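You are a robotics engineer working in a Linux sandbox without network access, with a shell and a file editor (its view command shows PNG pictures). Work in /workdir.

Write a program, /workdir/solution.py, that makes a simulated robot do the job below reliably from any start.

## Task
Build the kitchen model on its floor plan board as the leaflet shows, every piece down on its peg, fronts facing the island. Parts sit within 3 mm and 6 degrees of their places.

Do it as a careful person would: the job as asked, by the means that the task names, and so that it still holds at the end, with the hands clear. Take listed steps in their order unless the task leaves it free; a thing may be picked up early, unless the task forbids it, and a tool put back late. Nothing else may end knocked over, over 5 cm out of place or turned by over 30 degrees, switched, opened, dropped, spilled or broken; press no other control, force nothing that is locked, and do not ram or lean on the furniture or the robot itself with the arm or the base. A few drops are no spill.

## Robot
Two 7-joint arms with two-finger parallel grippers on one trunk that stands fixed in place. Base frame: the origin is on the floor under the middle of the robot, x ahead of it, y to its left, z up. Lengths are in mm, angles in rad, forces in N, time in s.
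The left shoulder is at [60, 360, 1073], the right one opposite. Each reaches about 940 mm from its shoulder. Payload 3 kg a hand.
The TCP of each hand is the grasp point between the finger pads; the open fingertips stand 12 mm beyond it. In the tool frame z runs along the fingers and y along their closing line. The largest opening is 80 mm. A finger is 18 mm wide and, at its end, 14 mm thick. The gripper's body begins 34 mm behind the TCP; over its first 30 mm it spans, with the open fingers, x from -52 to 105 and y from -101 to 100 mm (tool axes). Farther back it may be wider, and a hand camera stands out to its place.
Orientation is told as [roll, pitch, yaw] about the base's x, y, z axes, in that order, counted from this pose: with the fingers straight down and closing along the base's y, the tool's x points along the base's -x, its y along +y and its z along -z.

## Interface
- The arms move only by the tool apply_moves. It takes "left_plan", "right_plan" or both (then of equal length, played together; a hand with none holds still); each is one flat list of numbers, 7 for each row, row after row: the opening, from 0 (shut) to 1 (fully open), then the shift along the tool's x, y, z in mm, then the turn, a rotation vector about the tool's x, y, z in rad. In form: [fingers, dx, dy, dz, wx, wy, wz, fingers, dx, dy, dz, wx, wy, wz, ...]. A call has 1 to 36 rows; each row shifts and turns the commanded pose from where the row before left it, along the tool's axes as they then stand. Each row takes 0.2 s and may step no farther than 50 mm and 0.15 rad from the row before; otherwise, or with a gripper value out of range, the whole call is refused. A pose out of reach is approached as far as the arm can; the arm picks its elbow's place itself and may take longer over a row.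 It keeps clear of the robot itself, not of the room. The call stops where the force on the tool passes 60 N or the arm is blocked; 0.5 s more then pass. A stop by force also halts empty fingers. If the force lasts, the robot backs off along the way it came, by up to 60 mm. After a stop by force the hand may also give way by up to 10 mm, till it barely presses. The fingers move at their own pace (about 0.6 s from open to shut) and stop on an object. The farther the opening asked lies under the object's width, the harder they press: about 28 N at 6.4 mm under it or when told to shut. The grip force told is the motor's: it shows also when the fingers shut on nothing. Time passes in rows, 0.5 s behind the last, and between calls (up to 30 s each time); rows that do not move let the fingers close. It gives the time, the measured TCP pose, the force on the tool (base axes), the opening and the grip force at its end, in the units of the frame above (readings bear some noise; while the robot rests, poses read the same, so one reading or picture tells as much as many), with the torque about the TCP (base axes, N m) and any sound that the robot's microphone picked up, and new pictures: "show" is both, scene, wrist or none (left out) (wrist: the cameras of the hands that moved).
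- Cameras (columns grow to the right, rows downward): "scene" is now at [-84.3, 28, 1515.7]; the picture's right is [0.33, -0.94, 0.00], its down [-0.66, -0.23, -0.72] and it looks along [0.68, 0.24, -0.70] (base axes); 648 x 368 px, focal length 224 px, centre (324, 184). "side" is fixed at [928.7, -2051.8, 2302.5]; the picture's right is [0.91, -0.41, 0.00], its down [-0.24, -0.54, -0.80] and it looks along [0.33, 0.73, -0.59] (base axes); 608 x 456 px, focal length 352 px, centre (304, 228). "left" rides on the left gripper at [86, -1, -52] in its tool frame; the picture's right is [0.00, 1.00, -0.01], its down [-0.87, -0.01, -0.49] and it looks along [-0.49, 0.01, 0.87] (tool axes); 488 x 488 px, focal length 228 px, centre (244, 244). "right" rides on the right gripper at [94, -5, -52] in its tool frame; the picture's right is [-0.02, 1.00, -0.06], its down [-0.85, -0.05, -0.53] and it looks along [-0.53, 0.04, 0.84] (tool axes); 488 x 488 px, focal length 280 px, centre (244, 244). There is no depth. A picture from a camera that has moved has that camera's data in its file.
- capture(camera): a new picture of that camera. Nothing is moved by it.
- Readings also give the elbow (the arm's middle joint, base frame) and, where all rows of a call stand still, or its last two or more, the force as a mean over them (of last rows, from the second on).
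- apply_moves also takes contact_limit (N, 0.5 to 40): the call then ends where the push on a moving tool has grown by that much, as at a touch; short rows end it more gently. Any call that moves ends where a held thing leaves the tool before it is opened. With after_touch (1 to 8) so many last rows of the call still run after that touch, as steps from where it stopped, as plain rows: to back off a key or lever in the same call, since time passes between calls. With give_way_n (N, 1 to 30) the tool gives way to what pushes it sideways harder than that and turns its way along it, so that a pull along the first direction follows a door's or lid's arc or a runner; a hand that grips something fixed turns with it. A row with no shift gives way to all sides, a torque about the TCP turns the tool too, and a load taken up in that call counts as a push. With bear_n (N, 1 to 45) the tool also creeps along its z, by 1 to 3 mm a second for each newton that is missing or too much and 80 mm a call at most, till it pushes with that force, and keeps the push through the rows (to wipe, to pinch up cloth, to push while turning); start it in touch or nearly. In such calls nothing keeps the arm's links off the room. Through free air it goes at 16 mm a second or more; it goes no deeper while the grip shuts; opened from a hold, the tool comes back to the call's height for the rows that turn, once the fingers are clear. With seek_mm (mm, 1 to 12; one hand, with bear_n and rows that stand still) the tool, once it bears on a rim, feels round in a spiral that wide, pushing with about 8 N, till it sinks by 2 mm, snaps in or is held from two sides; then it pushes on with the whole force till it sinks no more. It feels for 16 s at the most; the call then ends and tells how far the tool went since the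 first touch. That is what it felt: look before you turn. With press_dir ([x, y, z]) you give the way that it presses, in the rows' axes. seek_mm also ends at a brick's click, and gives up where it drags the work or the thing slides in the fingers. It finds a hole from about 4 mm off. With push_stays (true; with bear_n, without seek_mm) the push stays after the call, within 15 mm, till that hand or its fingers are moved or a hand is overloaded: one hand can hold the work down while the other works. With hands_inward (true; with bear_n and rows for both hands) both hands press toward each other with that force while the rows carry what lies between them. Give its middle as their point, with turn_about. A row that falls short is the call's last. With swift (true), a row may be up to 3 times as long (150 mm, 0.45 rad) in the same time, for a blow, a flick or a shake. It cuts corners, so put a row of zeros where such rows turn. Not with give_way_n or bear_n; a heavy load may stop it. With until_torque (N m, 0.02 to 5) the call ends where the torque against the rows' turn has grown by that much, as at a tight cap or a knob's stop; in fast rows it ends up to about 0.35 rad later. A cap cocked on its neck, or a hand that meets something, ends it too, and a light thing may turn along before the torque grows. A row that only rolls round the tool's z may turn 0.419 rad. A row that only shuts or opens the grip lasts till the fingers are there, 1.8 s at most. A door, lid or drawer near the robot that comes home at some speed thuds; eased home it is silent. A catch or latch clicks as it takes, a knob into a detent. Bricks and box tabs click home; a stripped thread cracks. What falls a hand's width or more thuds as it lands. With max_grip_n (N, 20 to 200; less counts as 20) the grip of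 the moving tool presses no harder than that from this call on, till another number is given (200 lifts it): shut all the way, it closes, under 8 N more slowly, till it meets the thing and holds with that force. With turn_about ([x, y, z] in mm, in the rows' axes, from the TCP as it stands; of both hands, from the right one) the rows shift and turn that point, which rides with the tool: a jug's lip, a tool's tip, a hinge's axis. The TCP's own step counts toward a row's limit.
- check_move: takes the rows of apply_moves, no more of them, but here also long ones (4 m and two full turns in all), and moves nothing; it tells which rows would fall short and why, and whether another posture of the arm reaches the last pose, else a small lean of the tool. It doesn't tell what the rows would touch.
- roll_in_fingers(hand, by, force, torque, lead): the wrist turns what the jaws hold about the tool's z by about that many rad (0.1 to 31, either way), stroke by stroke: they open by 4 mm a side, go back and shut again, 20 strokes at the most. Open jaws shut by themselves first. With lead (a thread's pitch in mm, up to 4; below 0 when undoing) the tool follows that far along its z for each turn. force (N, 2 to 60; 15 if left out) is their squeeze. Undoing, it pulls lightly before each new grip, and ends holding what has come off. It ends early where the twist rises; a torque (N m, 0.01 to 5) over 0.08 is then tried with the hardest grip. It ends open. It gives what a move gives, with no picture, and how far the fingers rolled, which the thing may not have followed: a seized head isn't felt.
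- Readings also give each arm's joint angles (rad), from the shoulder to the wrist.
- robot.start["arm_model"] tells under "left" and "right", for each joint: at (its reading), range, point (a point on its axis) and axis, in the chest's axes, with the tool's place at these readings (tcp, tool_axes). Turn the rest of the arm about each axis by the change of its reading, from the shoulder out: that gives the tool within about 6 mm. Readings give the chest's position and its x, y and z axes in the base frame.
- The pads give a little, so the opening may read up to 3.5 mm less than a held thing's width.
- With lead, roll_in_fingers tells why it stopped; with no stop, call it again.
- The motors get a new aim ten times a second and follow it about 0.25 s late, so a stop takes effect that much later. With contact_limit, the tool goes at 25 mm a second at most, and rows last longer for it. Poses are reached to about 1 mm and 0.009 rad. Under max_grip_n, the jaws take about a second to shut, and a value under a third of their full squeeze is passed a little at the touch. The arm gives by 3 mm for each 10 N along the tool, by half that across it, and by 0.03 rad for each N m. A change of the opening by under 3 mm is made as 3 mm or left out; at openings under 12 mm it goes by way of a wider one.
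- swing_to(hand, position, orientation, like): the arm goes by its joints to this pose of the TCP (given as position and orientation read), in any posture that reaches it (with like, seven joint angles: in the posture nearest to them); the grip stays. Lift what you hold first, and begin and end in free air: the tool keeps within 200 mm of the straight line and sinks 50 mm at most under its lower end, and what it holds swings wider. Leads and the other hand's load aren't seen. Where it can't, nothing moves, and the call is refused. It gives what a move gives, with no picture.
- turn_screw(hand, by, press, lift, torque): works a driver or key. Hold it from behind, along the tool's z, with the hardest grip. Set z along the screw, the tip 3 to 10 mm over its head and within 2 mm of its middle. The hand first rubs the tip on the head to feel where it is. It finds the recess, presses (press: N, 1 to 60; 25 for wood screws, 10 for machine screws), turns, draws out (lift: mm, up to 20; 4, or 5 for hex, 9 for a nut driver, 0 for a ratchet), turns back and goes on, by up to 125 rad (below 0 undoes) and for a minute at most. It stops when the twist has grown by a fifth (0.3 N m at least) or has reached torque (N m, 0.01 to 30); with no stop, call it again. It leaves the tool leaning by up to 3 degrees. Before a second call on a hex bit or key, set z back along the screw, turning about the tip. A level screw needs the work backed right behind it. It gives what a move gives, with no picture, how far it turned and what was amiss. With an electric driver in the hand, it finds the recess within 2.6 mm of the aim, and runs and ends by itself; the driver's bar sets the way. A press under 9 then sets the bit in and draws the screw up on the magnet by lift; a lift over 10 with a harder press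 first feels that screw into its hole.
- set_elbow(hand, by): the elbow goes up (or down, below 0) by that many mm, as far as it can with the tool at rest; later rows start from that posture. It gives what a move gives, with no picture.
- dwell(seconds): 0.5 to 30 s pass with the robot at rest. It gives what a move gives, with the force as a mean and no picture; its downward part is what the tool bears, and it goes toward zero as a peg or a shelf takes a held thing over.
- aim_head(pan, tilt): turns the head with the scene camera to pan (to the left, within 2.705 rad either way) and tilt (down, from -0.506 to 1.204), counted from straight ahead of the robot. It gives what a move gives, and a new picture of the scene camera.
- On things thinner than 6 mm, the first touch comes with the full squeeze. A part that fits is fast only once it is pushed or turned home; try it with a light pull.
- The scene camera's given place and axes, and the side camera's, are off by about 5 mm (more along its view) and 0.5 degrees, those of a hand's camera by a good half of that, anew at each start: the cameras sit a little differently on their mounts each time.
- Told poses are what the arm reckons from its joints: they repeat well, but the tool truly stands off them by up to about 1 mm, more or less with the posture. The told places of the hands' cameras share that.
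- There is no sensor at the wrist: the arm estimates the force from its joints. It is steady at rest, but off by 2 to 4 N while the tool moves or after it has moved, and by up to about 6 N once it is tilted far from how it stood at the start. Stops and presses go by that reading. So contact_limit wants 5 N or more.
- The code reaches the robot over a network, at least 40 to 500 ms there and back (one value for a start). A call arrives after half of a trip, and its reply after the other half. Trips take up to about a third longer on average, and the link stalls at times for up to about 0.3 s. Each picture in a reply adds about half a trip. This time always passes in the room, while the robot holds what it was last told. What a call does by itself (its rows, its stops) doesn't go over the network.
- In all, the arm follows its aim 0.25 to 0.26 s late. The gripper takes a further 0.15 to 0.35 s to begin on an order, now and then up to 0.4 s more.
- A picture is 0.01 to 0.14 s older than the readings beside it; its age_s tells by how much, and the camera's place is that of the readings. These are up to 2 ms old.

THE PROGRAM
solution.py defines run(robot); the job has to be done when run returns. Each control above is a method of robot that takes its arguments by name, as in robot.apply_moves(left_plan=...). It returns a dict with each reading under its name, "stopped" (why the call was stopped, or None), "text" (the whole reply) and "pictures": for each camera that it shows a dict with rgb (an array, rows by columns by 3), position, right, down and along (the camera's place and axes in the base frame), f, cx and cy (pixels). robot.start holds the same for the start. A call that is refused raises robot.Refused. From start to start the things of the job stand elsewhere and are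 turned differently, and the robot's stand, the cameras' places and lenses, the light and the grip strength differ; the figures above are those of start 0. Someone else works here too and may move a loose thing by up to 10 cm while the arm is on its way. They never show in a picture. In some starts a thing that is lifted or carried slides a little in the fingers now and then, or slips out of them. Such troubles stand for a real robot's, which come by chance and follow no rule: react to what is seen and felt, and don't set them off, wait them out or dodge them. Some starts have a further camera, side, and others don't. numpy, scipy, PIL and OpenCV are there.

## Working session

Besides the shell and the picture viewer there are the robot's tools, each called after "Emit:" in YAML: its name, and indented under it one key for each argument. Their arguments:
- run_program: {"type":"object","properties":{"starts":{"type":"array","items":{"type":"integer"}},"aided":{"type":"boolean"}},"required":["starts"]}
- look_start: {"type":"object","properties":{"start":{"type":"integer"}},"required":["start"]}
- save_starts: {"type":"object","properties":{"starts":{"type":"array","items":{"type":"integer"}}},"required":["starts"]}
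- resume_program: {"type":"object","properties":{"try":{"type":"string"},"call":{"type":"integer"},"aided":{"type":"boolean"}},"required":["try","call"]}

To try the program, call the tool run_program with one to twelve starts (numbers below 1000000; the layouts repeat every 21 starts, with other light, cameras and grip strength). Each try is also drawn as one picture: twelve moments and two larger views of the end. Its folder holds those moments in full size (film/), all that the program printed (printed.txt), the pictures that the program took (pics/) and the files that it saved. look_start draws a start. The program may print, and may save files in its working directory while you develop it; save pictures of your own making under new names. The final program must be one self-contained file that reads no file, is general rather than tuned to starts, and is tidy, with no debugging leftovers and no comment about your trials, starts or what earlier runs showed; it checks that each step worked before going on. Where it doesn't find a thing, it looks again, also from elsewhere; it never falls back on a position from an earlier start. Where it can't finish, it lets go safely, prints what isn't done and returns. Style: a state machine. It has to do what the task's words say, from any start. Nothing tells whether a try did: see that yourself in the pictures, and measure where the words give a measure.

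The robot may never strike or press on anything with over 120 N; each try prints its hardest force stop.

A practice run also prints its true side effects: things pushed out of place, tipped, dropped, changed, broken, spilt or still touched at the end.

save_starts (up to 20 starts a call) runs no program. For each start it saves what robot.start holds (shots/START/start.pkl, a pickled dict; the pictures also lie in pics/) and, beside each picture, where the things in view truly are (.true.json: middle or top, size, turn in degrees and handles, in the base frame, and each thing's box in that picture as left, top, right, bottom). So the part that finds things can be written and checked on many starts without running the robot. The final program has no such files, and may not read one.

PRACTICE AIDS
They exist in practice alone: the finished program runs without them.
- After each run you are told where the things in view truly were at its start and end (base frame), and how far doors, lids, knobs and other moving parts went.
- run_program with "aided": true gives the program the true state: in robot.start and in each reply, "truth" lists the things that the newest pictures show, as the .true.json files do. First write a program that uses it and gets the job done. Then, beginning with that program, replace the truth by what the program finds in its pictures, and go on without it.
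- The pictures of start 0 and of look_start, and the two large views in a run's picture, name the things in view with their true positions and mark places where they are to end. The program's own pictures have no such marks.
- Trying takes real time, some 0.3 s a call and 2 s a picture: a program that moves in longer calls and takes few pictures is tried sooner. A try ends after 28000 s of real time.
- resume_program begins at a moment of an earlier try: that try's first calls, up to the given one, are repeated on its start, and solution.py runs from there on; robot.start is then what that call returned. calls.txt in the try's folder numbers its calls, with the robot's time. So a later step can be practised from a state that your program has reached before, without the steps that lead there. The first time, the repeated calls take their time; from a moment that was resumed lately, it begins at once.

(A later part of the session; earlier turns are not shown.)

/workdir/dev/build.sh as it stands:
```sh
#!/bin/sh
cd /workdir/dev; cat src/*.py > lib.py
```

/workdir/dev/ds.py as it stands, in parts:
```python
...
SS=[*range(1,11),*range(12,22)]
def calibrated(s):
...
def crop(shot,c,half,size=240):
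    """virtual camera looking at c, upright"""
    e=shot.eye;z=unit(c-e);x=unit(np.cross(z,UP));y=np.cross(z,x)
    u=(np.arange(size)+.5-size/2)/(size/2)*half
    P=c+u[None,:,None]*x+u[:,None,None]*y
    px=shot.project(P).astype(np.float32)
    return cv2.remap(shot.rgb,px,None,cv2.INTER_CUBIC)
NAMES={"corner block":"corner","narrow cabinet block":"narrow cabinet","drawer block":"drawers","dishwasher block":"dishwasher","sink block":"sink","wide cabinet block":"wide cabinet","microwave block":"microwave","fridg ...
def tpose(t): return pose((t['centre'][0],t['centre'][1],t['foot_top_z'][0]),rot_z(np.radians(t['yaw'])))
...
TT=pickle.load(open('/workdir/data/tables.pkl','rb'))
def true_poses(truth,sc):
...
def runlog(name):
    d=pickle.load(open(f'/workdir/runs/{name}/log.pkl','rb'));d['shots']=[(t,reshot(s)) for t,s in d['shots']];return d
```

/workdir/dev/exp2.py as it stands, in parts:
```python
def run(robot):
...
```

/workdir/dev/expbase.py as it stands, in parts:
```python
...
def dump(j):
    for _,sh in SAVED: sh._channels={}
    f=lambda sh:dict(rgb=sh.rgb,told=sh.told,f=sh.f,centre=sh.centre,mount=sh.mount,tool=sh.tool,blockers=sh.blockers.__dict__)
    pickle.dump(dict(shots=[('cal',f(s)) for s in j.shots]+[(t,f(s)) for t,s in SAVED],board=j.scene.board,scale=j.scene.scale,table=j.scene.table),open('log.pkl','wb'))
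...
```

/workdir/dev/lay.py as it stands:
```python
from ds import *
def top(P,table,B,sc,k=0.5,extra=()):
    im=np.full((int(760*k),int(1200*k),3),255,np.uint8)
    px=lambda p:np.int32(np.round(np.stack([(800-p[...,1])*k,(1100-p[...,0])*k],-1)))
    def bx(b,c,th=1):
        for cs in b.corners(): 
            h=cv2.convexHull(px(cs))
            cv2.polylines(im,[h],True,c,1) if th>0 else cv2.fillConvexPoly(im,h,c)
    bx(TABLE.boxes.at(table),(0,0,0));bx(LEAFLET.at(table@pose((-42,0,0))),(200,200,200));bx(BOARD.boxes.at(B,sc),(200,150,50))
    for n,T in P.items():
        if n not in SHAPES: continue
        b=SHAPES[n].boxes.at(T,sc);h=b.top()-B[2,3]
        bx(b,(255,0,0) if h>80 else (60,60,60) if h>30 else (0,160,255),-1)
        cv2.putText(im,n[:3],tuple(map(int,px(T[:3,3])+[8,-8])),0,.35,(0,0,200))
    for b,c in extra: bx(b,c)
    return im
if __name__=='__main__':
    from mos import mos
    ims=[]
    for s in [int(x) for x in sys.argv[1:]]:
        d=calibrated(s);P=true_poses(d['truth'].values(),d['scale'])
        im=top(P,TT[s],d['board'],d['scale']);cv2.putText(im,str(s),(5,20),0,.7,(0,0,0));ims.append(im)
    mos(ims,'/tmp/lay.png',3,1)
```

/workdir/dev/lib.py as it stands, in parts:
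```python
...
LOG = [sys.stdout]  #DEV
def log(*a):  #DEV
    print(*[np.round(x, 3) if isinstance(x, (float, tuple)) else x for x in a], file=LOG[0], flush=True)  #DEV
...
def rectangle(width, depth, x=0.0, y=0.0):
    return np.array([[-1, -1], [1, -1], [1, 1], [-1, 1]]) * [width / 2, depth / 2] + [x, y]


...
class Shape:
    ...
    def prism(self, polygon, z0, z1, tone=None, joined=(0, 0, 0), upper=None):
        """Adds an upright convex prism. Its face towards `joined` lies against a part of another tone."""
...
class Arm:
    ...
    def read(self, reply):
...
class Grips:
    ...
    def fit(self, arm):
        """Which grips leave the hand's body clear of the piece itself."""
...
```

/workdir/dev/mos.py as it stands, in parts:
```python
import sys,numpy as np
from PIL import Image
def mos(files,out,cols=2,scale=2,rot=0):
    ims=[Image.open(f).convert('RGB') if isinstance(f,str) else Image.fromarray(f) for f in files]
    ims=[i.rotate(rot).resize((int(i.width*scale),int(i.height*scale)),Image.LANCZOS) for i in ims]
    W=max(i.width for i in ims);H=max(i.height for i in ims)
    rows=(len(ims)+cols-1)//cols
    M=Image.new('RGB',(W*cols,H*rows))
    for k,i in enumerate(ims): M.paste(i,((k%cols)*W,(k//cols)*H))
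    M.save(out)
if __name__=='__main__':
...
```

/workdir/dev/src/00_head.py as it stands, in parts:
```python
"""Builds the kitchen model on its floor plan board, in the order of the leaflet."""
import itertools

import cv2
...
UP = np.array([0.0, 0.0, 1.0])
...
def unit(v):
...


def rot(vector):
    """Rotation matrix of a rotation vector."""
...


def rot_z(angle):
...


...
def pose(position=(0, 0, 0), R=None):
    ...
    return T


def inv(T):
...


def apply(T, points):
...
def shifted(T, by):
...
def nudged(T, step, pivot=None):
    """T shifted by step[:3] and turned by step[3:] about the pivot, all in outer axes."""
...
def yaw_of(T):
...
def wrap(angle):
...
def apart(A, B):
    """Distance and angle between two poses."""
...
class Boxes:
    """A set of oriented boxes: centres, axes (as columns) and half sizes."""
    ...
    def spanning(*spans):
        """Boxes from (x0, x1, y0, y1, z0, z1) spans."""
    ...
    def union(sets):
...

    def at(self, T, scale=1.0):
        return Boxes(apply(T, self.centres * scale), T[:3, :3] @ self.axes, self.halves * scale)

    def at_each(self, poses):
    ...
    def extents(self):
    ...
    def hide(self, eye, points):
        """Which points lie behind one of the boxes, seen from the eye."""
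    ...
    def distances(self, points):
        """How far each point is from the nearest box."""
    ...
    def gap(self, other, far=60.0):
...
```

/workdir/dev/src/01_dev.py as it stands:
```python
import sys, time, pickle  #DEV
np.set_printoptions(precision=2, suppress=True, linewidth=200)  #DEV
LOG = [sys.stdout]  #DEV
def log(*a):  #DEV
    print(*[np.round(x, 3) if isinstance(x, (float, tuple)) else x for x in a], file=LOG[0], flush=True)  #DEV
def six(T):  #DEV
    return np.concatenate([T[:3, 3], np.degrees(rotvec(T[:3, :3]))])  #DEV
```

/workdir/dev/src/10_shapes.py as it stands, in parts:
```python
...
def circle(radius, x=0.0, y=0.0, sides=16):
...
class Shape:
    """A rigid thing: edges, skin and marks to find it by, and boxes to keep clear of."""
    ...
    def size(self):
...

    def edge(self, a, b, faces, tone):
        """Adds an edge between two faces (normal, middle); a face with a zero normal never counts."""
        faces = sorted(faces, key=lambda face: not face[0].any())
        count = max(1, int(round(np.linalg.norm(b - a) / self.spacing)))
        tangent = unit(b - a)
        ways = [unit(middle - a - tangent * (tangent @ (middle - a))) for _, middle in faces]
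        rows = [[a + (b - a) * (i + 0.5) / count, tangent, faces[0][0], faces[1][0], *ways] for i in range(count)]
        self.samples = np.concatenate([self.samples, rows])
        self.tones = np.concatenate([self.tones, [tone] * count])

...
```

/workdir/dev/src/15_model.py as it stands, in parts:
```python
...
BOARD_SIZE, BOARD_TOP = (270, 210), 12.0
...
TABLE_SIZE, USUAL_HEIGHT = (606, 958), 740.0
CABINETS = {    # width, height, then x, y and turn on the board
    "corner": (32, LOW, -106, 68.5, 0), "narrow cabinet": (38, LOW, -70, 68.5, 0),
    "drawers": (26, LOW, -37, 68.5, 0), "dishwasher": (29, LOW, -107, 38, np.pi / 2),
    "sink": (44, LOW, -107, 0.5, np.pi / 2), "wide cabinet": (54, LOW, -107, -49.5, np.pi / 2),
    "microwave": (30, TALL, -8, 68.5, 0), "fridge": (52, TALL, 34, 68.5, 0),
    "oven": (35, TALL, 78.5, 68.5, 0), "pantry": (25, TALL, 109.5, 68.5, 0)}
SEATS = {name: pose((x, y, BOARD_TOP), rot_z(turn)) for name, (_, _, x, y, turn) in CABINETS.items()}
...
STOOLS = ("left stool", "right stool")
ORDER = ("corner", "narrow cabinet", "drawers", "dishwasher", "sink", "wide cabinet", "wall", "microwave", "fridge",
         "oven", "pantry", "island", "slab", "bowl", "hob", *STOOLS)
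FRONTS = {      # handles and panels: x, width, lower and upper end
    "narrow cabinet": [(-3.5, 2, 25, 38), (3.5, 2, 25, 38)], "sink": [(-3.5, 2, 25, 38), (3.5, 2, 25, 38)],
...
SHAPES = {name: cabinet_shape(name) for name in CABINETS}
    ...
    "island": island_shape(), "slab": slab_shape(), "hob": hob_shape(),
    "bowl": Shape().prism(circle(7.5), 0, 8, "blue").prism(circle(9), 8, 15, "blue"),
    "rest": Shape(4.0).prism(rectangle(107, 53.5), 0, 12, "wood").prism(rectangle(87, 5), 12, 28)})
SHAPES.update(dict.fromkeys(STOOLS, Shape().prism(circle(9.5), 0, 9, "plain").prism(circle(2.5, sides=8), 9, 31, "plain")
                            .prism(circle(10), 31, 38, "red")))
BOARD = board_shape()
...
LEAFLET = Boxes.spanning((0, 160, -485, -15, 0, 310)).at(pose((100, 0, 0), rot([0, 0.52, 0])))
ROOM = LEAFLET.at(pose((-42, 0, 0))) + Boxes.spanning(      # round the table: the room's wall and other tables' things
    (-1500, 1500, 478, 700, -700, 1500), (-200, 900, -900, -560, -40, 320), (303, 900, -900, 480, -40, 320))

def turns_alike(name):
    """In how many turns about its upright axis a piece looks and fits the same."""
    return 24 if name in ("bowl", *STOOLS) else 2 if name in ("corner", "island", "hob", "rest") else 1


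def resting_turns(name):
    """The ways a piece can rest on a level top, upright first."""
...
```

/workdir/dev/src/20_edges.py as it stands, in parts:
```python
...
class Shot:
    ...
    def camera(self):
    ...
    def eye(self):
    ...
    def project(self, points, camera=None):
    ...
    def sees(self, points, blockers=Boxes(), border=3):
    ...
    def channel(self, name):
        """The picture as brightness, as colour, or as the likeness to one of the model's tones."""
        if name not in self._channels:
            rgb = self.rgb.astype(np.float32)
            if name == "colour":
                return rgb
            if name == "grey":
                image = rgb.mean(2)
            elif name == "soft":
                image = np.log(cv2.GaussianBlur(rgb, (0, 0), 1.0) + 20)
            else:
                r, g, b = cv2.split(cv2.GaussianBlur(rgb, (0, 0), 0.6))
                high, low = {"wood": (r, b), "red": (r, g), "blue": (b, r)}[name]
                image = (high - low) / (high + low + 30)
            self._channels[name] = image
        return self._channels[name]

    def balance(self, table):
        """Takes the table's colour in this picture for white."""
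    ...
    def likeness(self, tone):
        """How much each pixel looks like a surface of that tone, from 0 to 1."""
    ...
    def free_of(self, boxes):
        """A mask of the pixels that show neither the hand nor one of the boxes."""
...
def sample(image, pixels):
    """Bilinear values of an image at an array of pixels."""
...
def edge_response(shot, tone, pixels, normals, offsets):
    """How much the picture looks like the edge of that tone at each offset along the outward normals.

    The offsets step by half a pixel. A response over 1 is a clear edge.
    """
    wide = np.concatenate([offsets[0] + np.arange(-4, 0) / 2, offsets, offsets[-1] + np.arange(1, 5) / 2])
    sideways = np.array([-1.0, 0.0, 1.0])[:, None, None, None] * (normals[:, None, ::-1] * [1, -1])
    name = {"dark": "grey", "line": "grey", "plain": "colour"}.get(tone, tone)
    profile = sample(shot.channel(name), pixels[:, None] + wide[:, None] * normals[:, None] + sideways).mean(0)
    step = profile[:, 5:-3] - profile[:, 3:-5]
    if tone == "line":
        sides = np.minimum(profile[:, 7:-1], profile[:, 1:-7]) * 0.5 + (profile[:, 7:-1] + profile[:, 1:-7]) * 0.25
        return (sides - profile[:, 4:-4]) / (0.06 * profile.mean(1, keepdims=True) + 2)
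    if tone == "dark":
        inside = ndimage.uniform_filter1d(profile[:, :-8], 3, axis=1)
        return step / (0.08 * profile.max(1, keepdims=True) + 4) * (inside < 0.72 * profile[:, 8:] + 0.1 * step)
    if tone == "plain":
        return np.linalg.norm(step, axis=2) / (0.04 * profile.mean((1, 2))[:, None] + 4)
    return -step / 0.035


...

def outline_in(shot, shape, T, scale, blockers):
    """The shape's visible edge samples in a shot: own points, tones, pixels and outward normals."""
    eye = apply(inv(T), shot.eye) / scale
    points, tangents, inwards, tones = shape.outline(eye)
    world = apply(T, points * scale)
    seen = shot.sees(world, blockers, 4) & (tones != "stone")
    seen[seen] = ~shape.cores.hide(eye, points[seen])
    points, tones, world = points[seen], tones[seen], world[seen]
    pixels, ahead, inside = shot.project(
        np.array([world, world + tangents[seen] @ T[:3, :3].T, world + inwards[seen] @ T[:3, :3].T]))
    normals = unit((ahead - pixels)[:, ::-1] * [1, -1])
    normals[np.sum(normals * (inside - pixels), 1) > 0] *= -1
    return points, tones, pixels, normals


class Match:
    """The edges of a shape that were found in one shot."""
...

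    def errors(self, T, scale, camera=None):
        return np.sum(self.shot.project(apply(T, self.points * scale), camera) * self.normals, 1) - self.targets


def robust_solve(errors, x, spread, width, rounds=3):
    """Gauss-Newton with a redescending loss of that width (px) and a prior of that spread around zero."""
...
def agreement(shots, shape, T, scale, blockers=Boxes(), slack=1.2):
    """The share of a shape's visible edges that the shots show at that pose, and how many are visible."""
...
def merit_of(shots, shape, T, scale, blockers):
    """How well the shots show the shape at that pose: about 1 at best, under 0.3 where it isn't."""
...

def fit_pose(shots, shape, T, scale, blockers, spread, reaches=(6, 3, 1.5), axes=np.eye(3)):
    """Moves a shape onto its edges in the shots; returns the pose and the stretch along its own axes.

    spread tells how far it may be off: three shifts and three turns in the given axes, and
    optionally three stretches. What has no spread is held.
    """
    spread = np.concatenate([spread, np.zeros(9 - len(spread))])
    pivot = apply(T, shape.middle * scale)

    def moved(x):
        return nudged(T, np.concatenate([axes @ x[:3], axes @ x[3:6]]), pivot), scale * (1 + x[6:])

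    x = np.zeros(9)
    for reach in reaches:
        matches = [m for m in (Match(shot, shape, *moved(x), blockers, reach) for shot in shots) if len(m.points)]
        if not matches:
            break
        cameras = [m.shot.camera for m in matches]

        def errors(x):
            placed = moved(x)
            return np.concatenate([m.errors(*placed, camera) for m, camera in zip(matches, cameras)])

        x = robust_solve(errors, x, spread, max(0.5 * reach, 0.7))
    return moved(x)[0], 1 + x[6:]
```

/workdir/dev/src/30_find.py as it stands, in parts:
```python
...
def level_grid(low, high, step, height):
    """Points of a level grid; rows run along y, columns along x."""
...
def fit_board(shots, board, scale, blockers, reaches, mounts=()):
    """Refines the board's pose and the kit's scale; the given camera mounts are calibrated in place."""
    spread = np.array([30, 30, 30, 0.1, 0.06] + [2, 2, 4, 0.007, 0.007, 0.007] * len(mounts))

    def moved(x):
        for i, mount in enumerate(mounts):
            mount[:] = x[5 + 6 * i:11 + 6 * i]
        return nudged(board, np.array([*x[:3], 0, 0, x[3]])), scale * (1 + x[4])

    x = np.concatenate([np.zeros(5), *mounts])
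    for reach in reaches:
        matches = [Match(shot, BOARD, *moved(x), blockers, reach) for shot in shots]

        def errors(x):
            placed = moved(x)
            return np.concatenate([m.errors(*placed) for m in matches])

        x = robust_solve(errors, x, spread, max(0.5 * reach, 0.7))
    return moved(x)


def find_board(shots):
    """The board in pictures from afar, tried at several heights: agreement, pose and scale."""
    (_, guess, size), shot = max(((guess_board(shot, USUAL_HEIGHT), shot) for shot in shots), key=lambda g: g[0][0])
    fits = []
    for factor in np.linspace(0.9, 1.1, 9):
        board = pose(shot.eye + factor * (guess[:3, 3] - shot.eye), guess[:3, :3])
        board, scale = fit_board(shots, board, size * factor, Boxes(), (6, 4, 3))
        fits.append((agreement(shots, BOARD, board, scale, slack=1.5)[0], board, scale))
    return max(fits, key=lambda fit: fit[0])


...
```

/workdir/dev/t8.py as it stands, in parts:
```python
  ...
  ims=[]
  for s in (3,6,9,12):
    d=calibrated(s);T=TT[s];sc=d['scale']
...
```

View /tmp/o.png

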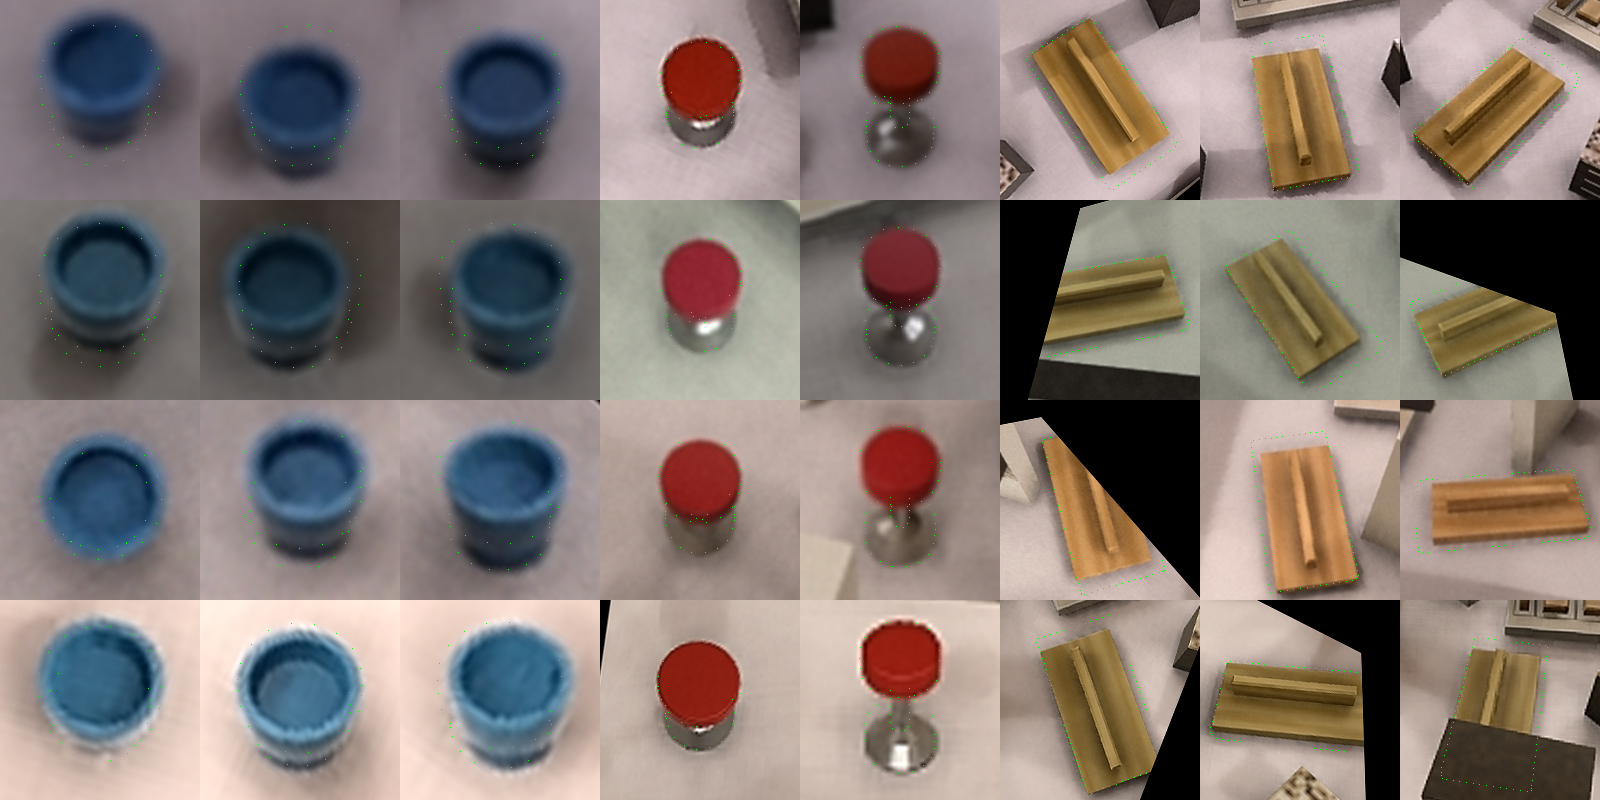

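```bash
cd /workdir/dev && python3 - <<'E'
p='/workdir/dev/src/20_edges.py';s=open(p).read()
s=s.replace('''                r, g, b = cv2.split(cv2.GaussianBlur(rgb, (0, 0), 0.6))
                high, low = {"wood": (r, b), "red": (r, g), "blue": (b, r)}[name]
                image = (high - low) / (high + low + 30)
''','''                r, g, b = cv2.split(cv2.GaussianBlur(rgb / np.float32(self.white), (0, 0), 0.6))
                image = {"wood": (r - b) / (r + b + 0.2), "red": r - g, "blue": b - r}[name]
''')
open(p,'w').write(s)
p='/workdir/dev/src/15_model.py';s=open(p).read()
s=s.replace('''rectangle(107, 53.5), 0, 12, "wood").prism(rectangle(87, 5), 12, 28)''','''rectangle(100, 50), 0, 10, "wood").prism(rectangle(87, 5), 10, 26)''')
open(p,'w').write(s)
E
sh build.sh; sed -i 's/for s in (3,6,9,12)/for s in (3,6,9,12,2,4,16,21)/' t8.py; python3 t8.py; python3 - <<'E'
import sys;sys.path.insert(0,'/workdir/dev')
from ds import *
for s in SS:
    d=calibrated(s)
    print(s,round(d['scale'],3),[(k[6:11],t['size']) for k,t in d['truth'].items() if any(x in k for x in('rest','bowl','stool'))])
E
```

```text
3 bowl 0.33698351683478195 [0.9  0.89 1.1 ] (np.float64(0.43231441048034935), 229) 0.7491906287582089
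3 left stool 0.49667596302006356 [0.95 0.95 0.96] (np.float64(0.6083743842364532), 406) 0.8084372062533653
3 rest 0.6481851380088368 [0.99 0.99 0.81] (np.float64(0.7272727272727273), 572) 0.937924311582919
6 bowl 0.351040562194976 [0.96 0.95 1.07] (np.float64(0.5242290748898678), 227) 0.7541914097911308
6 left stool 0.6592114042094779 [0.96 0.96 0.97] (np.float64(0.7289719626168224), 428) 0.8827194425512136
6 rest 0.3263511750523525 [0.95 0.93 0.83] (np.float64(0.3592814371257485), 501) 0.829447127979024
9 bowl 0.4105008623607995 [0.97 0.97 1.03] (np.float64(0.4607142857142857), 280) 0.8701023704412839
9 left stool 0.5980919850676676 [1.   0.95 0.97] (np.float64(0.7513966480446927), 358) 0.8277285601875475
9 rest 0.5068539369426875 [0.98 0.98 0.77] (np.float64(0.5226480836236934), 574) 0.8855776447313035
12 bowl 0.6136860866614056 [0.88 0.94 1.06] (np.float64(0.6654275092936803), 269) 0.8405840935064438
12 left stool 0.7530292057148162 [1.   1.   0.98] (np.float64(0.8734939759036144), 166) 0.8760377787883676
12 rest 0.5921233714583275 [0.99 0.98 0.88] (np.float64(0.7564322469982847), 583) 0.8310258936440413
2 bowl 0.48925677399647655 [0.91 0.84 1.05] (np.float64(0.5563636363636364), 275) 0.7075640506985964
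2 left stool 0.6991546331394988 [0.94 0.96 0.97] (np.float64(0.7783132530120482), 415) 0.864801015831509
2 rest 0.3214101172455386 [1.08 1.11 0.85] (np.float64(0.38499184339314846), 613) 0.7921905581510269
4 bowl 0.6086240482905886 [0.94 0.89 1.09] (np.float64(0.6036363636363636), 275) 0.9033343841926464
4 left stool 0.716589554796097 [0.97 0.98 0.98] (np.float64(0.8476658476658476), 407) 0.9307424656772411
4 rest 0.3854330664765615 [1.04 1.12 1.14] (np.float64(0.4155405405405405), 592) 0.840856384313101
16 bowl 0.6029744432617564 [0.94 0.94 1.07] (np.float64(0.6721991701244814), 241) 0.8908741355407983
16 left stool 0.731928392455647 [1.   1.   0.97] (np.float64(0.896457765667575), 367) 0.8192991509403242
16 rest 0.39072678759433993 [1.08 1.08 1.03] (np.float64(0.4772727272727273), 572) 0.9280286407164434
21 bowl 0.5707068153863126 [0.94 0.91 1.02] (np.float64(0.5485232067510548), 237) 0.8447512962534297
21 left stool 0.6828228003814732 [0.97 0.97 0.97] (np.float64(0.7644230769230769), 416) 0.8772013230878987
21 rest 0.0 [1.13 1.   1.01] (np.float64(0.007782101167315175), 514) 0.06850940516048813
1 1.06 [('bowl ', [19.0, 19.0, 16.0]), ('stool', [21.0, 21.0, 40.0])]
2 0.95 [('bowl ', [17.0, 17.0, 14.0]), ('stool', [19.0, 19.0, 36.0]), ('stool', [19.0, 19.0, 36.0])]
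3 1.045 [('bowl ', [19.0, 19.0, 16.0]), ('stool', [21.0, 21.0, 40.0]), ('stool', [21.0, 21.0, 40.0])]
4 0.932 [('bowl ', [17.0, 17.0, 14.0]), ('stool', [19.0, 19.0, 35.0])]
5 1.042 [('bowl ', [19.0, 19.0, 16.0]), ('stool', [21.0, 21.0, 40.0])]
6 1.062 [('bowl ', [19.0, 19.0, 16.0]), ('stool', [21.0, 21.0, 40.0])]
7 0.976 [('bowl ', [18.0, 18.0, 15.0]), ('stool', [20.0, 20.0, 37.0])]
8 1.015 [('bowl ', [18.0, 18.0, 15.0]), ('stool', [20.0, 20.0, 39.0]), ('stool', [20.0, 20.0, 39.0])]
9 1.081 [('bowl ', [19.0, 19.0, 16.0]), ('stool', [22.0, 22.0, 41.0])]
10 0.939 [('bowl ', [17.0, 17.0, 14.0])]
12 1.082 [('bowl ', [19.0, 19.0, 16.0])]
13 0.951 [('stool', [19.0, 19.0, 36.0]), ('bowl ', [17.0, 17.0, 14.0])]
14 1.038 [('bowl ', [19.0, 19.0, 16.0]), ('stool', [21.0, 21.0, 39.0])]
15 1.072 [('bowl ', [19.0, 19.0, 16.0])]
16 0.93 [('bowl ', [17.0, 17.0, 14.0]), ('stool', [19.0, 19.0, 35.0])]
17 0.945 [('bowl ', [17.0, 17.0, 14.0]), ('stool', [19.0, 19.0, 36.0])]
18 0.978 [('bowl ', [18.0, 18.0, 15.0]), ('stool', [20.0, 20.0, 37.0])]
19 0.997 [('bowl ', [18.0, 18.0, 15.0]), ('stool', [20.0, 20.0, 38.0]), ('stool', [20.0, 20.0, 38.0])]
20 0.946 [('bowl ', [17.0, 17.0, 14.0]), ('stool', [19.0, 19.0, 36.0])]
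21 0.972 [('bowl ', [17.0, 17.0, 15.0]), ('stool', [19.0, 19.0, 37.0]), ('stool', [19.0, 19.0, 37.0]), ('st', [104.0, 52.0, 27.0])]
```

```bash
cd /workdir/dev && ls ../runs | tail -5 && python3 - <<'E'
from ds import *
from mos import mos
ims=[]
for r in ('010_start10','010_start17'):
    try: d=runlog(r)
    except Exception as e: print(e); continue
    print([t for t,s in d['shots'] if t!='cal'])
    for t,s in d['shots']:
        if t.startswith(('bowl','left st','right st')) and t.endswith(('down','lifted')):
            ims.append(crop(s,s.tool[:3,3]+s.tool[:3,2]*(10 if 'bowl' in t else 20),16 if 'bowl' in t else 28,380))
mos(ims[:8],'/tmp/o.png',4,1)
E
```

```text
009_start20
009_start21
010_start10
010_start17
011_start17
['corner over', 'corner down', 'corner gripped', 'corner lifted', 'corner hover', 'corner seated', 'corner released', 'fridge over', 'fridge down', 'fridge gripped', 'fridge lifted', 'fridge hover', 'fridge seated', 'fridge released', 'island over', 'island down', 'island gripped', 'island lifted', 'island hover', 'island seated', 'island released', 'slab over', 'slab down', 'slab gripped', 'slab lifted', 'slab hover', 'slab seated', 'slab released', 'bowl over', 'bowl down', 'bowl gripped', 'bowl lifted', 'bowl hover', 'bowl seated', 'bowl released', 'hob over', 'hob down', 'hob gripped', 'hob lifted', 'hob hover', 'hob seated', 'hob released', 'left stool over', 'left stool down', 'left stool gripped', 'left stool lifted', 'left stool hover', 'left stool seated', 'left stool released']
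['corner over', 'corner down', 'corner gripped', 'corner lifted', 'corner hover', 'corner seated', 'corner released', 'fridge over', 'fridge down', 'fridge gripped', 'fridge lifted', 'fridge hover', 'fridge seated', 'fridge released', 'island over', 'island down', 'island gripped', 'island lifted', 'island hover', 'island seated', 'island released', 'bowl over', 'bowl down', 'bowl gripped', 'bowl lifted', 'bowl hover', 'bowl seated', 'bowl released', 'hob over', 'hob down', 'hob gripped', 'hob lifted', 'hob hover', 'hob seated', 'hob released']
```

View /tmp/o.png

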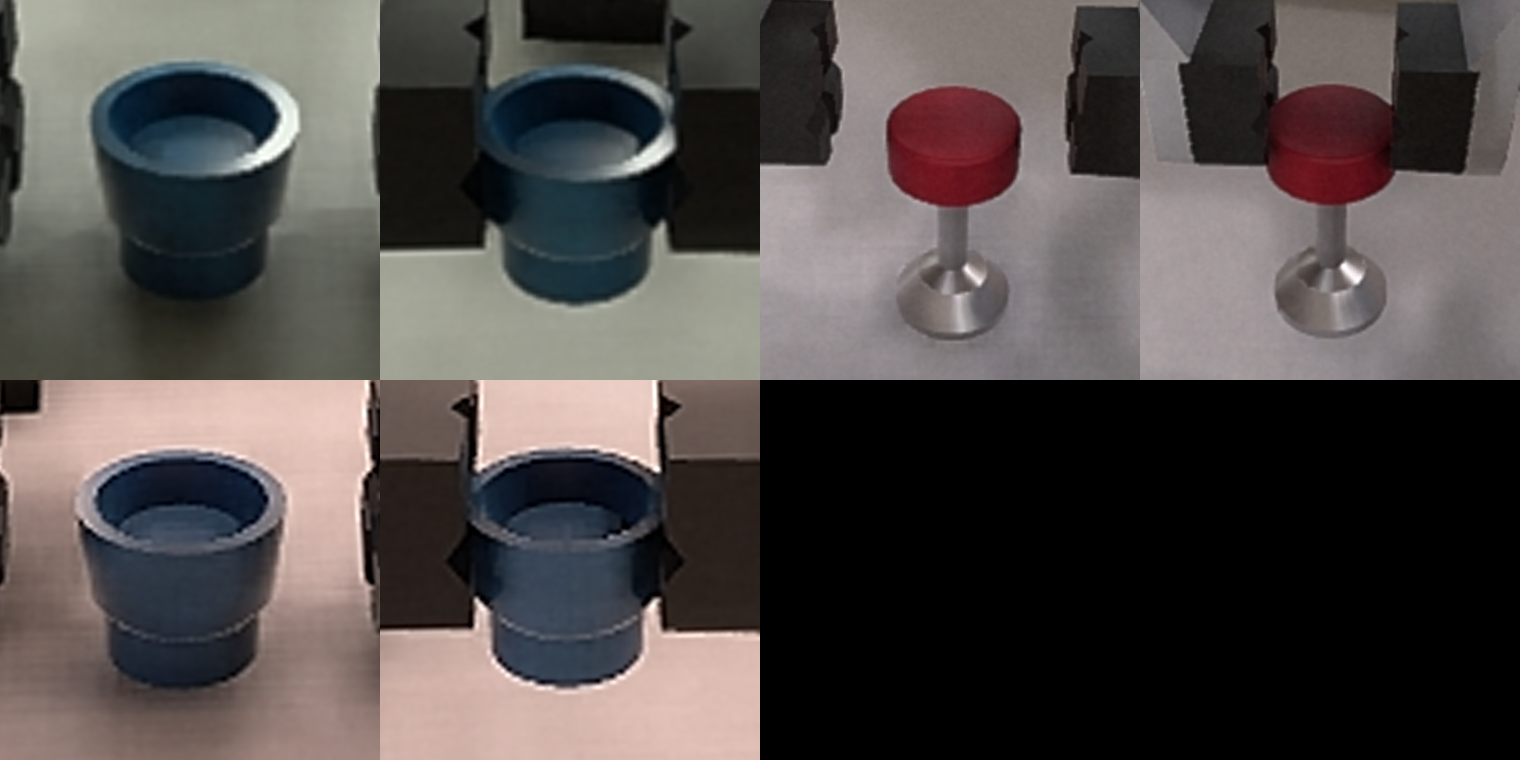

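```bash
cd /workdir/dev
python3 - <<'E'
import re
def sub(p,pairs):
    p='/workdir/dev/src/'+p;s=open(p).read()
    for a,b in pairs:
        assert a in s,(p,a)
        s=s.replace(a,b)
    open(p,'w').write(s)
sub('00_head.py',[('import itertools\n','import copy\nimport itertools\n'),
('''    def at(self, T, scale=1.0):
        return Boxes(apply(T, self.centres * scale), T[:3, :3] @ self.axes, self.halves * scale)
''','''    def at(self, T):
        return Boxes(apply(T, self.centres), T[:3, :3] @ self.axes, self.halves)

    def scaled(self, factor):
        return Boxes(self.centres * factor, self.axes, self.halves * factor)
''')])
sub('10_shapes.py',[('''    def edge(self, a, b, faces, tone):''','''    def scaled(self, factor):
        other = copy.copy(self)
        other.boxes, other.cores, other.hull = self.boxes.scaled(factor), self.cores.scaled(factor), self.hull * factor
        other.samples, other.skin = self.samples.copy(), self.skin.copy()
        other.samples[:, 0] *= factor
        other.skin[:, 0] *= factor
        other.marks = self.marks and (self.marks[0] * factor, *self.marks[1:])
        other.key = self.key and (self.key[0].scaled(factor), self.key[1])
        return other

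    def resting(self, R, position):
        """The pose with that orientation whose lowest point is at the position's height, its middle above it."""
        offset = R @ self.middle
        offset[2] = (self.hull @ R[2]).min()
        return pose(position - offset, R)

    def edge(self, a, b, faces, tone):''')])
sub('15_model.py',[('Shape().prism(circle(7.5), 0, 8, "blue").prism(circle(9), 8, 15, "blue")','Shape().prism(circle(9), 8, 15, "blue").prism(circle(7), 0, 8, "blue")'),
('rectangle(100, 50), 0, 10, "wood").prism(rectangle(87, 5), 10, 26)','rectangle(104, 52), 0, 8.5, "wood").prism(rectangle(90, 6), 8.5, 27)'),
('''Shape().prism(circle(9.5), 0, 9, "plain").prism(circle(2.5, sides=8), 9, 31, "plain")
                            .prism(circle(10), 31, 38, "red")))''','''Shape().prism(circle(9.5), 0, 8, "plain", upper=circle(5))
                            .prism(circle(2.3, sides=8), 8, 31, "plain").prism(circle(10), 31, 37.8, "red")))'''),
('''def turns_alike(name):''','''def kit_at(scale):
    """The shapes of a kit of that size; the wall's wooden rest isn't part of the model."""
    return {name: shape if name == "rest" else shape.scaled(scale) for name, shape in {**SHAPES, "board": BOARD}.items()}


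def turns_alike(name):''')])
p='/workdir/dev/src/20_edges.py';s=open(p).read()
s=s.replace('T, scale, blockers','T, blockers').replace('points * scale','points').replace('shot.eye) / scale','shot.eye)').replace('def errors(self, T, scale, camera=None)','def errors(self, T, camera=None)')
s=s.replace('''{"dark": "grey", "line": "grey", "plain": "colour"}''','''{"dark": "grey", "line": "grey", "plain": "colour", "blue": "colour"}''').replace('''    if tone == "plain":
        return np.linalg.norm(step''','''    if name == "colour":
        return np.linalg.norm(step''').replace('''{"wood": (r - b) / (r + b + 0.2), "red": r - g, "blue": b - r}[name]''','''(r - b) / (r + b + 0.2) if name == "wood" else r - g''')
s=s[:s.index('def fit_pose')]+'''def fit_pose(shots, shape, T, blockers, spread, reaches=(6, 3, 1.5), frame=None):
    """Moves a shape onto its edges in the shots.

    spread tells how far it may be off: three shifts along and three turns about the axes of the
    frame, which else stands upright in the shape's middle. What has no spread is held.
    """
    frame = pose(apply(T, shape.middle)) if frame is None else frame
    own = inv(frame) @ T

    def moved(x):
        return frame @ pose(x[:3], rot(x[3:])) @ own

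    x = np.zeros(6)
    for reach in reaches:
        matches = [m for m in (Match(shot, shape, moved(x), blockers, reach) for shot in shots) if len(m.points)]
        if not matches:
            break
        cameras = [m.shot.camera for m in matches]

        def errors(x):
            placed = moved(x)
            return np.concatenate([m.errors(placed, camera) for m, camera in zip(matches, cameras)])

        x = robust_solve(errors, x, np.array(spread, float), max(0.5 * reach, 0.7))
    return moved(x)
'''
open(p,'w').write(s)
sub('30_find.py',[('''        matches = [Match(shot, BOARD, *moved(x), blockers, reach) for shot in shots]

        def errors(x):
            placed = moved(x)
            return np.concatenate([m.errors(*placed) for m in matches])
''','''        T, size = moved(x)
        matches = [Match(shot, BOARD.scaled(size), T, blockers, reach) for shot in shots]

        def errors(x):
            placed, grown = moved(x)
            return np.concatenate([m.errors(placed @ pose(R=np.eye(3) * grown / size)) for m in matches])
'''),('agreement(shots, BOARD, board, scale, slack=1.5)','agreement(shots, BOARD.scaled(scale), board, slack=1.5)')])
E
cat > src/35_hunt.py <<'E'


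def best_shots(shots, point, blockers, count=6):
    """A few shots that show the point from close by and from different sides."""
    shots = [shot for shot in shots if shot.sees(point[None], blockers, 12)[0]]
    rays = np.array([shot.eye - point for shot in shots]).reshape(-1, 3)
    worth, chosen = 1 / np.maximum(np.linalg.norm(rays, axis=1), 200), []
    for _ in range(min(count, len(shots))):
        i = worth.argmax()
        if chosen and worth[i] < 1 / 800:
            break
        chosen.append(shots[i])
        worth *= np.clip(np.linalg.norm(unit(rays) - unit(rays[i]), axis=1) / 0.6, 0, 1) ** 0.5
    return chosen


def upright(T):
    return T[2, 2] > 0.99


def settle(shots, name, shape, guess, blockers):
    """The fits near a guess, tried also turned by quarters, the best first: merit and pose."""
    middle, fits = apply(guess, shape.middle), []
    shots = best_shots(shots, middle, blockers, 7)
    sides = np.sort(shape.size[np.argsort(np.abs(guess[2, :3]))[:2]])
    alike = turns_alike(name) if abs(guess[2, 2]) > 0.99 else 1
    propped = name == "wall" and guess[2, 1] > 0.9
    spread = [4, 4, 3 * propped, 0.08 * propped, 0.08 * propped, 0.15 * (alike < 3)]
    for yaw in np.arange(0, 6.2 / alike, np.pi / 2 if sides[1] < 1.3 * sides[0] else np.pi)[:1 if propped else 4]:
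        T = fit_pose(shots, shape, nudged(guess, np.array([0, 0, 0, 0, 0, yaw]), middle), blockers, spread, (4, 2.5, 1.5))
        fits.append((merit_of(shots, shape, T, blockers), T))
    return sorted(fits, key=lambda fit: -fit[0])


class Search:
    """Looks for pieces in a set of shots, wherever these show nothing that is known already."""

    STEP = 2.5

    def __init__(self, shots, scene):
        self.shots, self.scene = shots, scene
        half = np.array(TABLE_SIZE) / 2 + 10
        self.grid = np.float32(apply(scene.table, level_grid(-half, half, self.STEP, 0)) * [1, 1, 0])
        self.free = [shot.free_of(scene.screens() + scene.boxes("board")[1:]) for shot in shots]
        self._layers = {}

    def layer(self, tone, height):
        """For each place at that height, how much the shots show that tone there, or which way their edges run."""
        key = tone, 3 * round(height / 3)
        if key not in self._layers:
            points, total, weights = self.grid + key[1] * UP, 0.0, 0.03
            for shot, free in zip(self.shots, self.free):
                pixels = shot.project(points)
                weight = sample(free, pixels) * np.minimum(1, 300 / np.linalg.norm(points - shot.eye, axis=2)) ** 3
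                if tone == "edge":
                    dy, dx = np.gradient(sample(shot.channel("soft"), pixels), axis=(0, 1))
                    values = np.sum((dx + 1j * dy) ** 2, 2) / (np.sum(dx * dx + dy * dy, 2) + 0.045 ** 2)
                else:
                    values = sample(shot.likeness(tone), pixels)
                total, weights = total + weight * values, weights + weight
            self._layers[key] = total / weights
        return self._layers[key]

    def filled(self, shape, T):
        """For each place, how well the key part of a shape that rests like T could have its middle there."""
        box, tone = shape.key[0].at(T), shape.key[1]
        if box.top() < shape.boxes.at(T).top() - 10 and tone == "dark":
            return ndimage.gaussian_filter(self.layer("plain", box.top()), 6)
        tones = ("dark", "stone") if tone == "dark" else (tone,)
        low, high = (np.minimum(1, sum(self.layer(tone, box.centres[0, 2] + share * box.extents()[0, 2])
                                       for tone in tones)) for share in (-0.55, 0.85))
        blur = 0.45 * box.extents()[0, :2].min() / self.STEP
        return ndimage.gaussian_filter(np.sqrt(low * high), blur, mode="constant")

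    def guesses(self, name, R, floor, count):
        """Rough poses of a piece that rests at that height with orientation R, bar a turn, each with a score."""
        shape = self.scene.kit[name]
        T = shape.resting(R, floor * UP)
        T = shifted(T, -shape.key[0].at(T).centres[0] * [1, 1, 0])
        filled = self.filled(shape, T)
        rows, columns = np.nonzero(filled > 0.35)
        places = self.grid[rows, columns] + shape.key[0].at(T).centres
        free = self.scene.pieces("rest").distances(places) > 0.3 * shape.size.min()
        free &= self.scene.floor_at(places) < floor + 2
        rows, columns = rows[free], columns[free]
        rims = shape.samples[np.abs(shape.samples[:, 1] @ R[2]) < 0.4]
        rims = rims[~shape.cores.hide(shape.middle + 1e5 * R[2], rims[:, 0])]
        rims = rims[::max(1, len(rims) // 48)]
        points, tangents = apply(T, rims[:, 0]), rims[:, 1] @ R.T @ [1, 1j, 0]
        weights = np.where((rims[:, 2:4] @ R[2]).max(1) > 0.9, 1.0, 0.6)
        layers = [np.complex64(np.pad(self.layer("edge", z), 60)).ravel() for z in points[:, 2]]
        stride = self.grid.shape[1] + 120
        cells = (rows + 60) * stride + columns + 60
        alike = max(turns_alike(name), 2 * (name in CABINETS)) if abs(R[2, 2]) > 0.99 else 1
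        yaws = np.arange(0, 6.27 / alike, min(0.26, 8 / np.linalg.norm(np.abs(R[:2]) @ shape.size)))
        scores = np.zeros((len(yaws), len(cells)), np.float32)
        for score, turn in zip(scores, np.exp(1j * yaws)):
            offsets = np.round(points @ [1, 1j, 0] * turn / self.STEP)
            for layer, offset, way in zip(layers, offsets, np.complex64(weights * np.conj(tangents * turn) ** 2)):
                score -= (layer[cells + int(offset.imag * stride + offset.real)] * way).real
        best = (0.1 + scores.max(0) / weights.sum()) * np.minimum(filled[rows, columns], 0.8)
        for _ in range(min(count, len(cells))):
            i = best.argmax()
            if best[i] > 0.05:
                turn = self.scene.table[:3, :3] @ rot_z(yaws[scores[:, i].argmax()])
                yield best[i], pose(self.grid[rows[i], columns[i]], turn) @ T
            best[np.hypot(rows - rows[i], columns - columns[i]) * self.STEP < max(22, 0.4 * np.median(shape.size))] = 0

    def candidates(self, name, ways, count):
        """The best fits of a piece that rests in one of these ways (orientation, height): merit and pose."""
        guesses = sorted((g for way in ways for g in self.guesses(name, *way, count)), key=lambda g: -g[0])
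        return [settle(self.shots, name, self.scene.kit[name], T, self.scene.screens())[0]
                for score, T in guesses[:count + len(ways)] if score > 0.45 * guesses[0][0]]

    def find(self, names, ways, least=0.25):
        """Shares the places that fit out among pieces that look alike; gives merit and pose by name."""
        found = [(merit, i, T) for i, name in enumerate(names)
                 for merit, T in self.candidates(name, ways(name), len(names) + 1) if merit > least]
        sites, best = [], {}
        for merit, i, T in sorted(found, key=lambda fit: -fit[0]):
            boxes = self.scene.boxes(names[i], T)
            j = next((j for j, site in enumerate(sites) if site.gap(boxes) < -3), len(sites))
            sites += [boxes] * (j == len(sites))
            best.setdefault((i, j), (merit, T))
        merits = np.zeros((len(names), len(sites)))
        for (i, j), (merit, _) in best.items():
            merits[i, j] = merit
        log(names, merits.round(2).tolist())  #DEV
        return {names[i]: best[i, j] for i, j in zip(*linear_sum_assignment(-merits)) if (i, j) in best}
E
cat > src/60_scene.py <<'E'


# ---------------------------------------------------------------- what is where

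class Scene:
    """The table, the board and the pieces, as last seen."""

    def __init__(self, table, board, scale):
        self.table = shifted(table, (board[2, 3] - table[2, 3]) * UP)
        self.scale, self.kit, self.floor = scale, kit_at(scale), board[2, 3]
        self.poses, self.seated = {"board": board}, []

    @property
    def board(self):
        return self.poses["board"]

    def loose(self):
        return [name for name in ORDER if name in self.poses and name not in self.seated]

    def seat(self, name):
        """Where a piece belongs, going by the thing that carries it."""
        base = CARRIERS.get(name) if CARRIERS.get(name) in self.seated else "board"
        own = inv(SEATS.get(base, np.eye(4))) @ SEATS[name]
        return self.poses[base] @ pose(own[:3, 3] * self.scale, own[:3, :3])

    def boxes(self, name, T=None):
        return self.kit[name].boxes.at(self.poses[name] if T is None else T)

    def middle(self, name):
        return apply(self.poses[name], self.kit[name].middle)

    def pieces(self, *without):
        return Boxes.union(self.boxes(name) for name in self.poses if name not in ("board", *without))

    def screens(self, *without):
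        """What can hide a piece from a camera."""
        return self.pieces(*without) + LEAFLET.at(self.table)

    def things(self, *without):
        """All that stands on or around the table."""
        return ROOM.at(self.table) + self.boxes("board") + self.pieces(*without)

    def top(self, height=0.0):
        """The table top, with a layer of that height on it."""
        x, y = np.array(TABLE_SIZE) / 2
        return Boxes.spanning((-x, x, -y, y, -40, height)).at(self.table)

    def floor_at(self, points):
        """The height of the table or the board under the points."""
        inside = np.abs(apply(inv(self.board), points)[..., :2]) < self.kit["board"].size[:2] / 2
        return self.floor + inside.all(-1) * BOARD_TOP * self.scale
E
python3 - <<'E'
p='/workdir/dev/src/15_model.py';s=open(p).read()
s=s.replace('''FRONTS = {''','''CARRIERS = {"slab": "island", "bowl": "slab", "hob": "slab"}
FAMILIES = (ORDER[7:11], ("wall",), ("island",), ORDER[:6], ("slab",), ("hob",), ("bowl",), STOOLS, ("rest",))
FRONTS = {''')
open(p,'w').write(s)
E
sh build.sh
cat > t6.py <<'E'
from ds import *
def check(n,X,d,S):
    P=true_poses(d['truth'].values(),d['scale'])
    if n=='wall' and n not in P:
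        w=d['truth']['cupboard wall block'];return np.linalg.norm(apply(X,S.kit[n].middle)-w['centre']),abs(np.degrees(wrap(yaw_of(X)-np.radians(w['yaw']))))
    ks=[k for k in (STOOLS if n in STOOLS else [n]) if k in P]
    if not ks: return 0,0
    k=min(ks,key=lambda k:apart(P[k],X)[0]);dd,a=apart(P[k],X);m=turns_alike(n)
    if n in STOOLS and len(ks)<2 and dd>30: return 0,0
    return dd,0 if m>2 else abs(np.degrees(wrap(a*m)/m))
if __name__=='__main__':
  LOG[0]=open('/tmp/t6_%s.log'%sys.argv[1],'w')
  for s in [int(x) for x in sys.argv[1:]] or SS:
    d=calibrated(s);S=Scene(TT[s],d['board'],d['scale']);t=time.time();log(s)
    shots=[sh.balance(S.table) for sh in d['shots'][4:]]
    H=Search(shots,S);M={}
    def ways(n): return [(np.eye(3),S.floor)]+([(np.eye(3),S.floor+9.5)]+[(R,S.floor) for R in resting_turns(n)[1:4]] if n=='wall' else [])
    for F in FAMILIES:
        for n,(m,X) in H.find(F,ways,.15).items(): S.poses[n]=X;M[n]=m
    out=[]
    for n in [*ORDER,'rest']:
        if n not in S.poses: out.append(n+':MISSING');continue
        f=settle(shots,n,S.kit[n],S.poses[n],S.screens(n));S.poses[n]=f[0][1]
        dd,a=check(n,f[0][1],d,S)
        if dd>2 or a>4 or f[0][0]<.5: out.append(f'{n}:{M[n]:.2f}/{f[0][0]:.2f}({dd:.1f},{a:.0f})')
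    pickle.dump(S.poses,open(f'/workdir/data/poses{s}.pkl','wb'))
    print(s,round(time.time()-t),out,flush=True)
E
export OMP_NUM_THREADS=1; (timeout 570 python3 t6.py 1 2 3 4 5 6 7 8 9 10 > /tmp/a.txt 2>&1 &  timeout 570 python3 t6.py 12 13 14 15 16 17 18 19 20 21 > /tmp/b.txt 2>&1; wait); cat /tmp/a.txt /tmp/b.txt
```

```text
Traceback (most recent call last):
  File "/workdir/dev/t6.py", line 19, in <module>
    for n,(m,X) in H.find(F,ways,.15).items(): S.poses[n]=X;M[n]=m
                   ~~~~~~^^^^^^^^^^^^
  File "/workdir/dev/lib.py", line 937, in find
    log(names, merits.round(2).tolist())  #DEV
    ~~~^^^^^^^^^^^^^^^^^^^^^^^^^^^^^^^^^
  File "/workdir/dev/lib.py", line 196, in log
    print(*[np.round(x, 3) if isinstance(x, (float, tuple)) else x for x in a], file=LOG[0], flush=True)  #DEV
            ~~~~~~~~^^^^^^
numpy._core._exceptions._UFuncNoLoopError: ufunc 'multiply' did not contain a loop with signature matching types (dtype('<U9'), dtype('float64')) -> None
Traceback (most recent call last):
  File "/workdir/dev/t6.py", line 19, in <module>
    for n,(m,X) in H.find(F,ways,.15).items(): S.poses[n]=X;M[n]=m
                   ~~~~~~^^^^^^^^^^^^
  File "/workdir/dev/lib.py", line 937, in find
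    log(names, merits.round(2).tolist())  #DEV
    ~~~^^^^^^^^^^^^^^^^^^^^^^^^^^^^^^^^^
  File "/workdir/dev/lib.py", line 196, in log
    print(*[np.round(x, 3) if isinstance(x, (float, tuple)) else x for x in a], file=LOG[0], flush=True)  #DEV
            ~~~~~~~~^^^^^^
numpy._core._exceptions._UFuncNoLoopError: ufunc 'multiply' did not contain a loop with signature matching types (dtype('<U9'), dtype('float64')) -> None
```

```bash
cd /workdir/dev && sed -i 's/isinstance(x, (float, tuple))/isinstance(x, float) or (isinstance(x, tuple) and x and isinstance(x[0], float))/' src/01_dev.py && sh build.sh && cat > par.sh <<'E'
#!/bin/sh
export OMP_NUM_THREADS=1 OPENBLAS_NUM_THREADS=1
(timeout 570 python3 $1 1 2 3 4 5 6 7 8 9 10 > /tmp/a.txt 2>&1 &  timeout 570 python3 $1 12 13 14 15 16 17 18 19 20 21 > /tmp/b.txt 2>&1; wait); cat /tmp/a.txt /tmp/b.txt | grep -v '^  File "/nix' | cut -c1-${2:-400}
E
sh par.sh t6.py
```

```text
1 26 ['slab:MISSING', 'bowl:0.36/0.37(0.7,0)', 'rest:0.33/0.33(0.0,0)']
2 25 ['wide cabinet:0.45/0.45(0.9,0)', 'pantry:0.61/0.70(1.9,180)', 'hob:0.39/0.39(1.1,1)']
3 26 []
4 23 ['narrow cabinet:0.73/0.73(0.8,179)']
5 27 []
6 31 []
7 25 ['corner:0.53/0.50(2.2,87)', 'drawers:0.44/0.44(1.4,3)', 'wide cabinet:0.41/0.45(2.9,0)', 'island:0.43/0.46(2.4,1)', 'slab:0.30/0.34(0.6,3)', 'hob:0.36/0.33(1.6,0)', 'right stool:0.48/0.48(0.0,0)', 'rest:0.40/0.40(0.0,0)']
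8 25 ['narrow cabinet:0.70/0.73(1.1,180)', 'slab:MISSING']
9 27 ['oven:MISSING']
10 25 ['wall:0.23/0.24(804.5,154)']
12 29 []
13 25 []
14 26 ['hob:0.43/0.44(13.6,0)']
15 26 []
16 28 []
17 29 []
18 26 []
19 26 []
20 26 ['slab:0.39/0.39(0.2,0)', 'bowl:0.48/0.50(0.4,0)']
21 25 ['fridge:0.87/0.87(1.4,180)', 'slab:0.61/0.61(2.3,1)', 'hob:0.32/0.42(0.8,0)', 'rest:MISSING']
```

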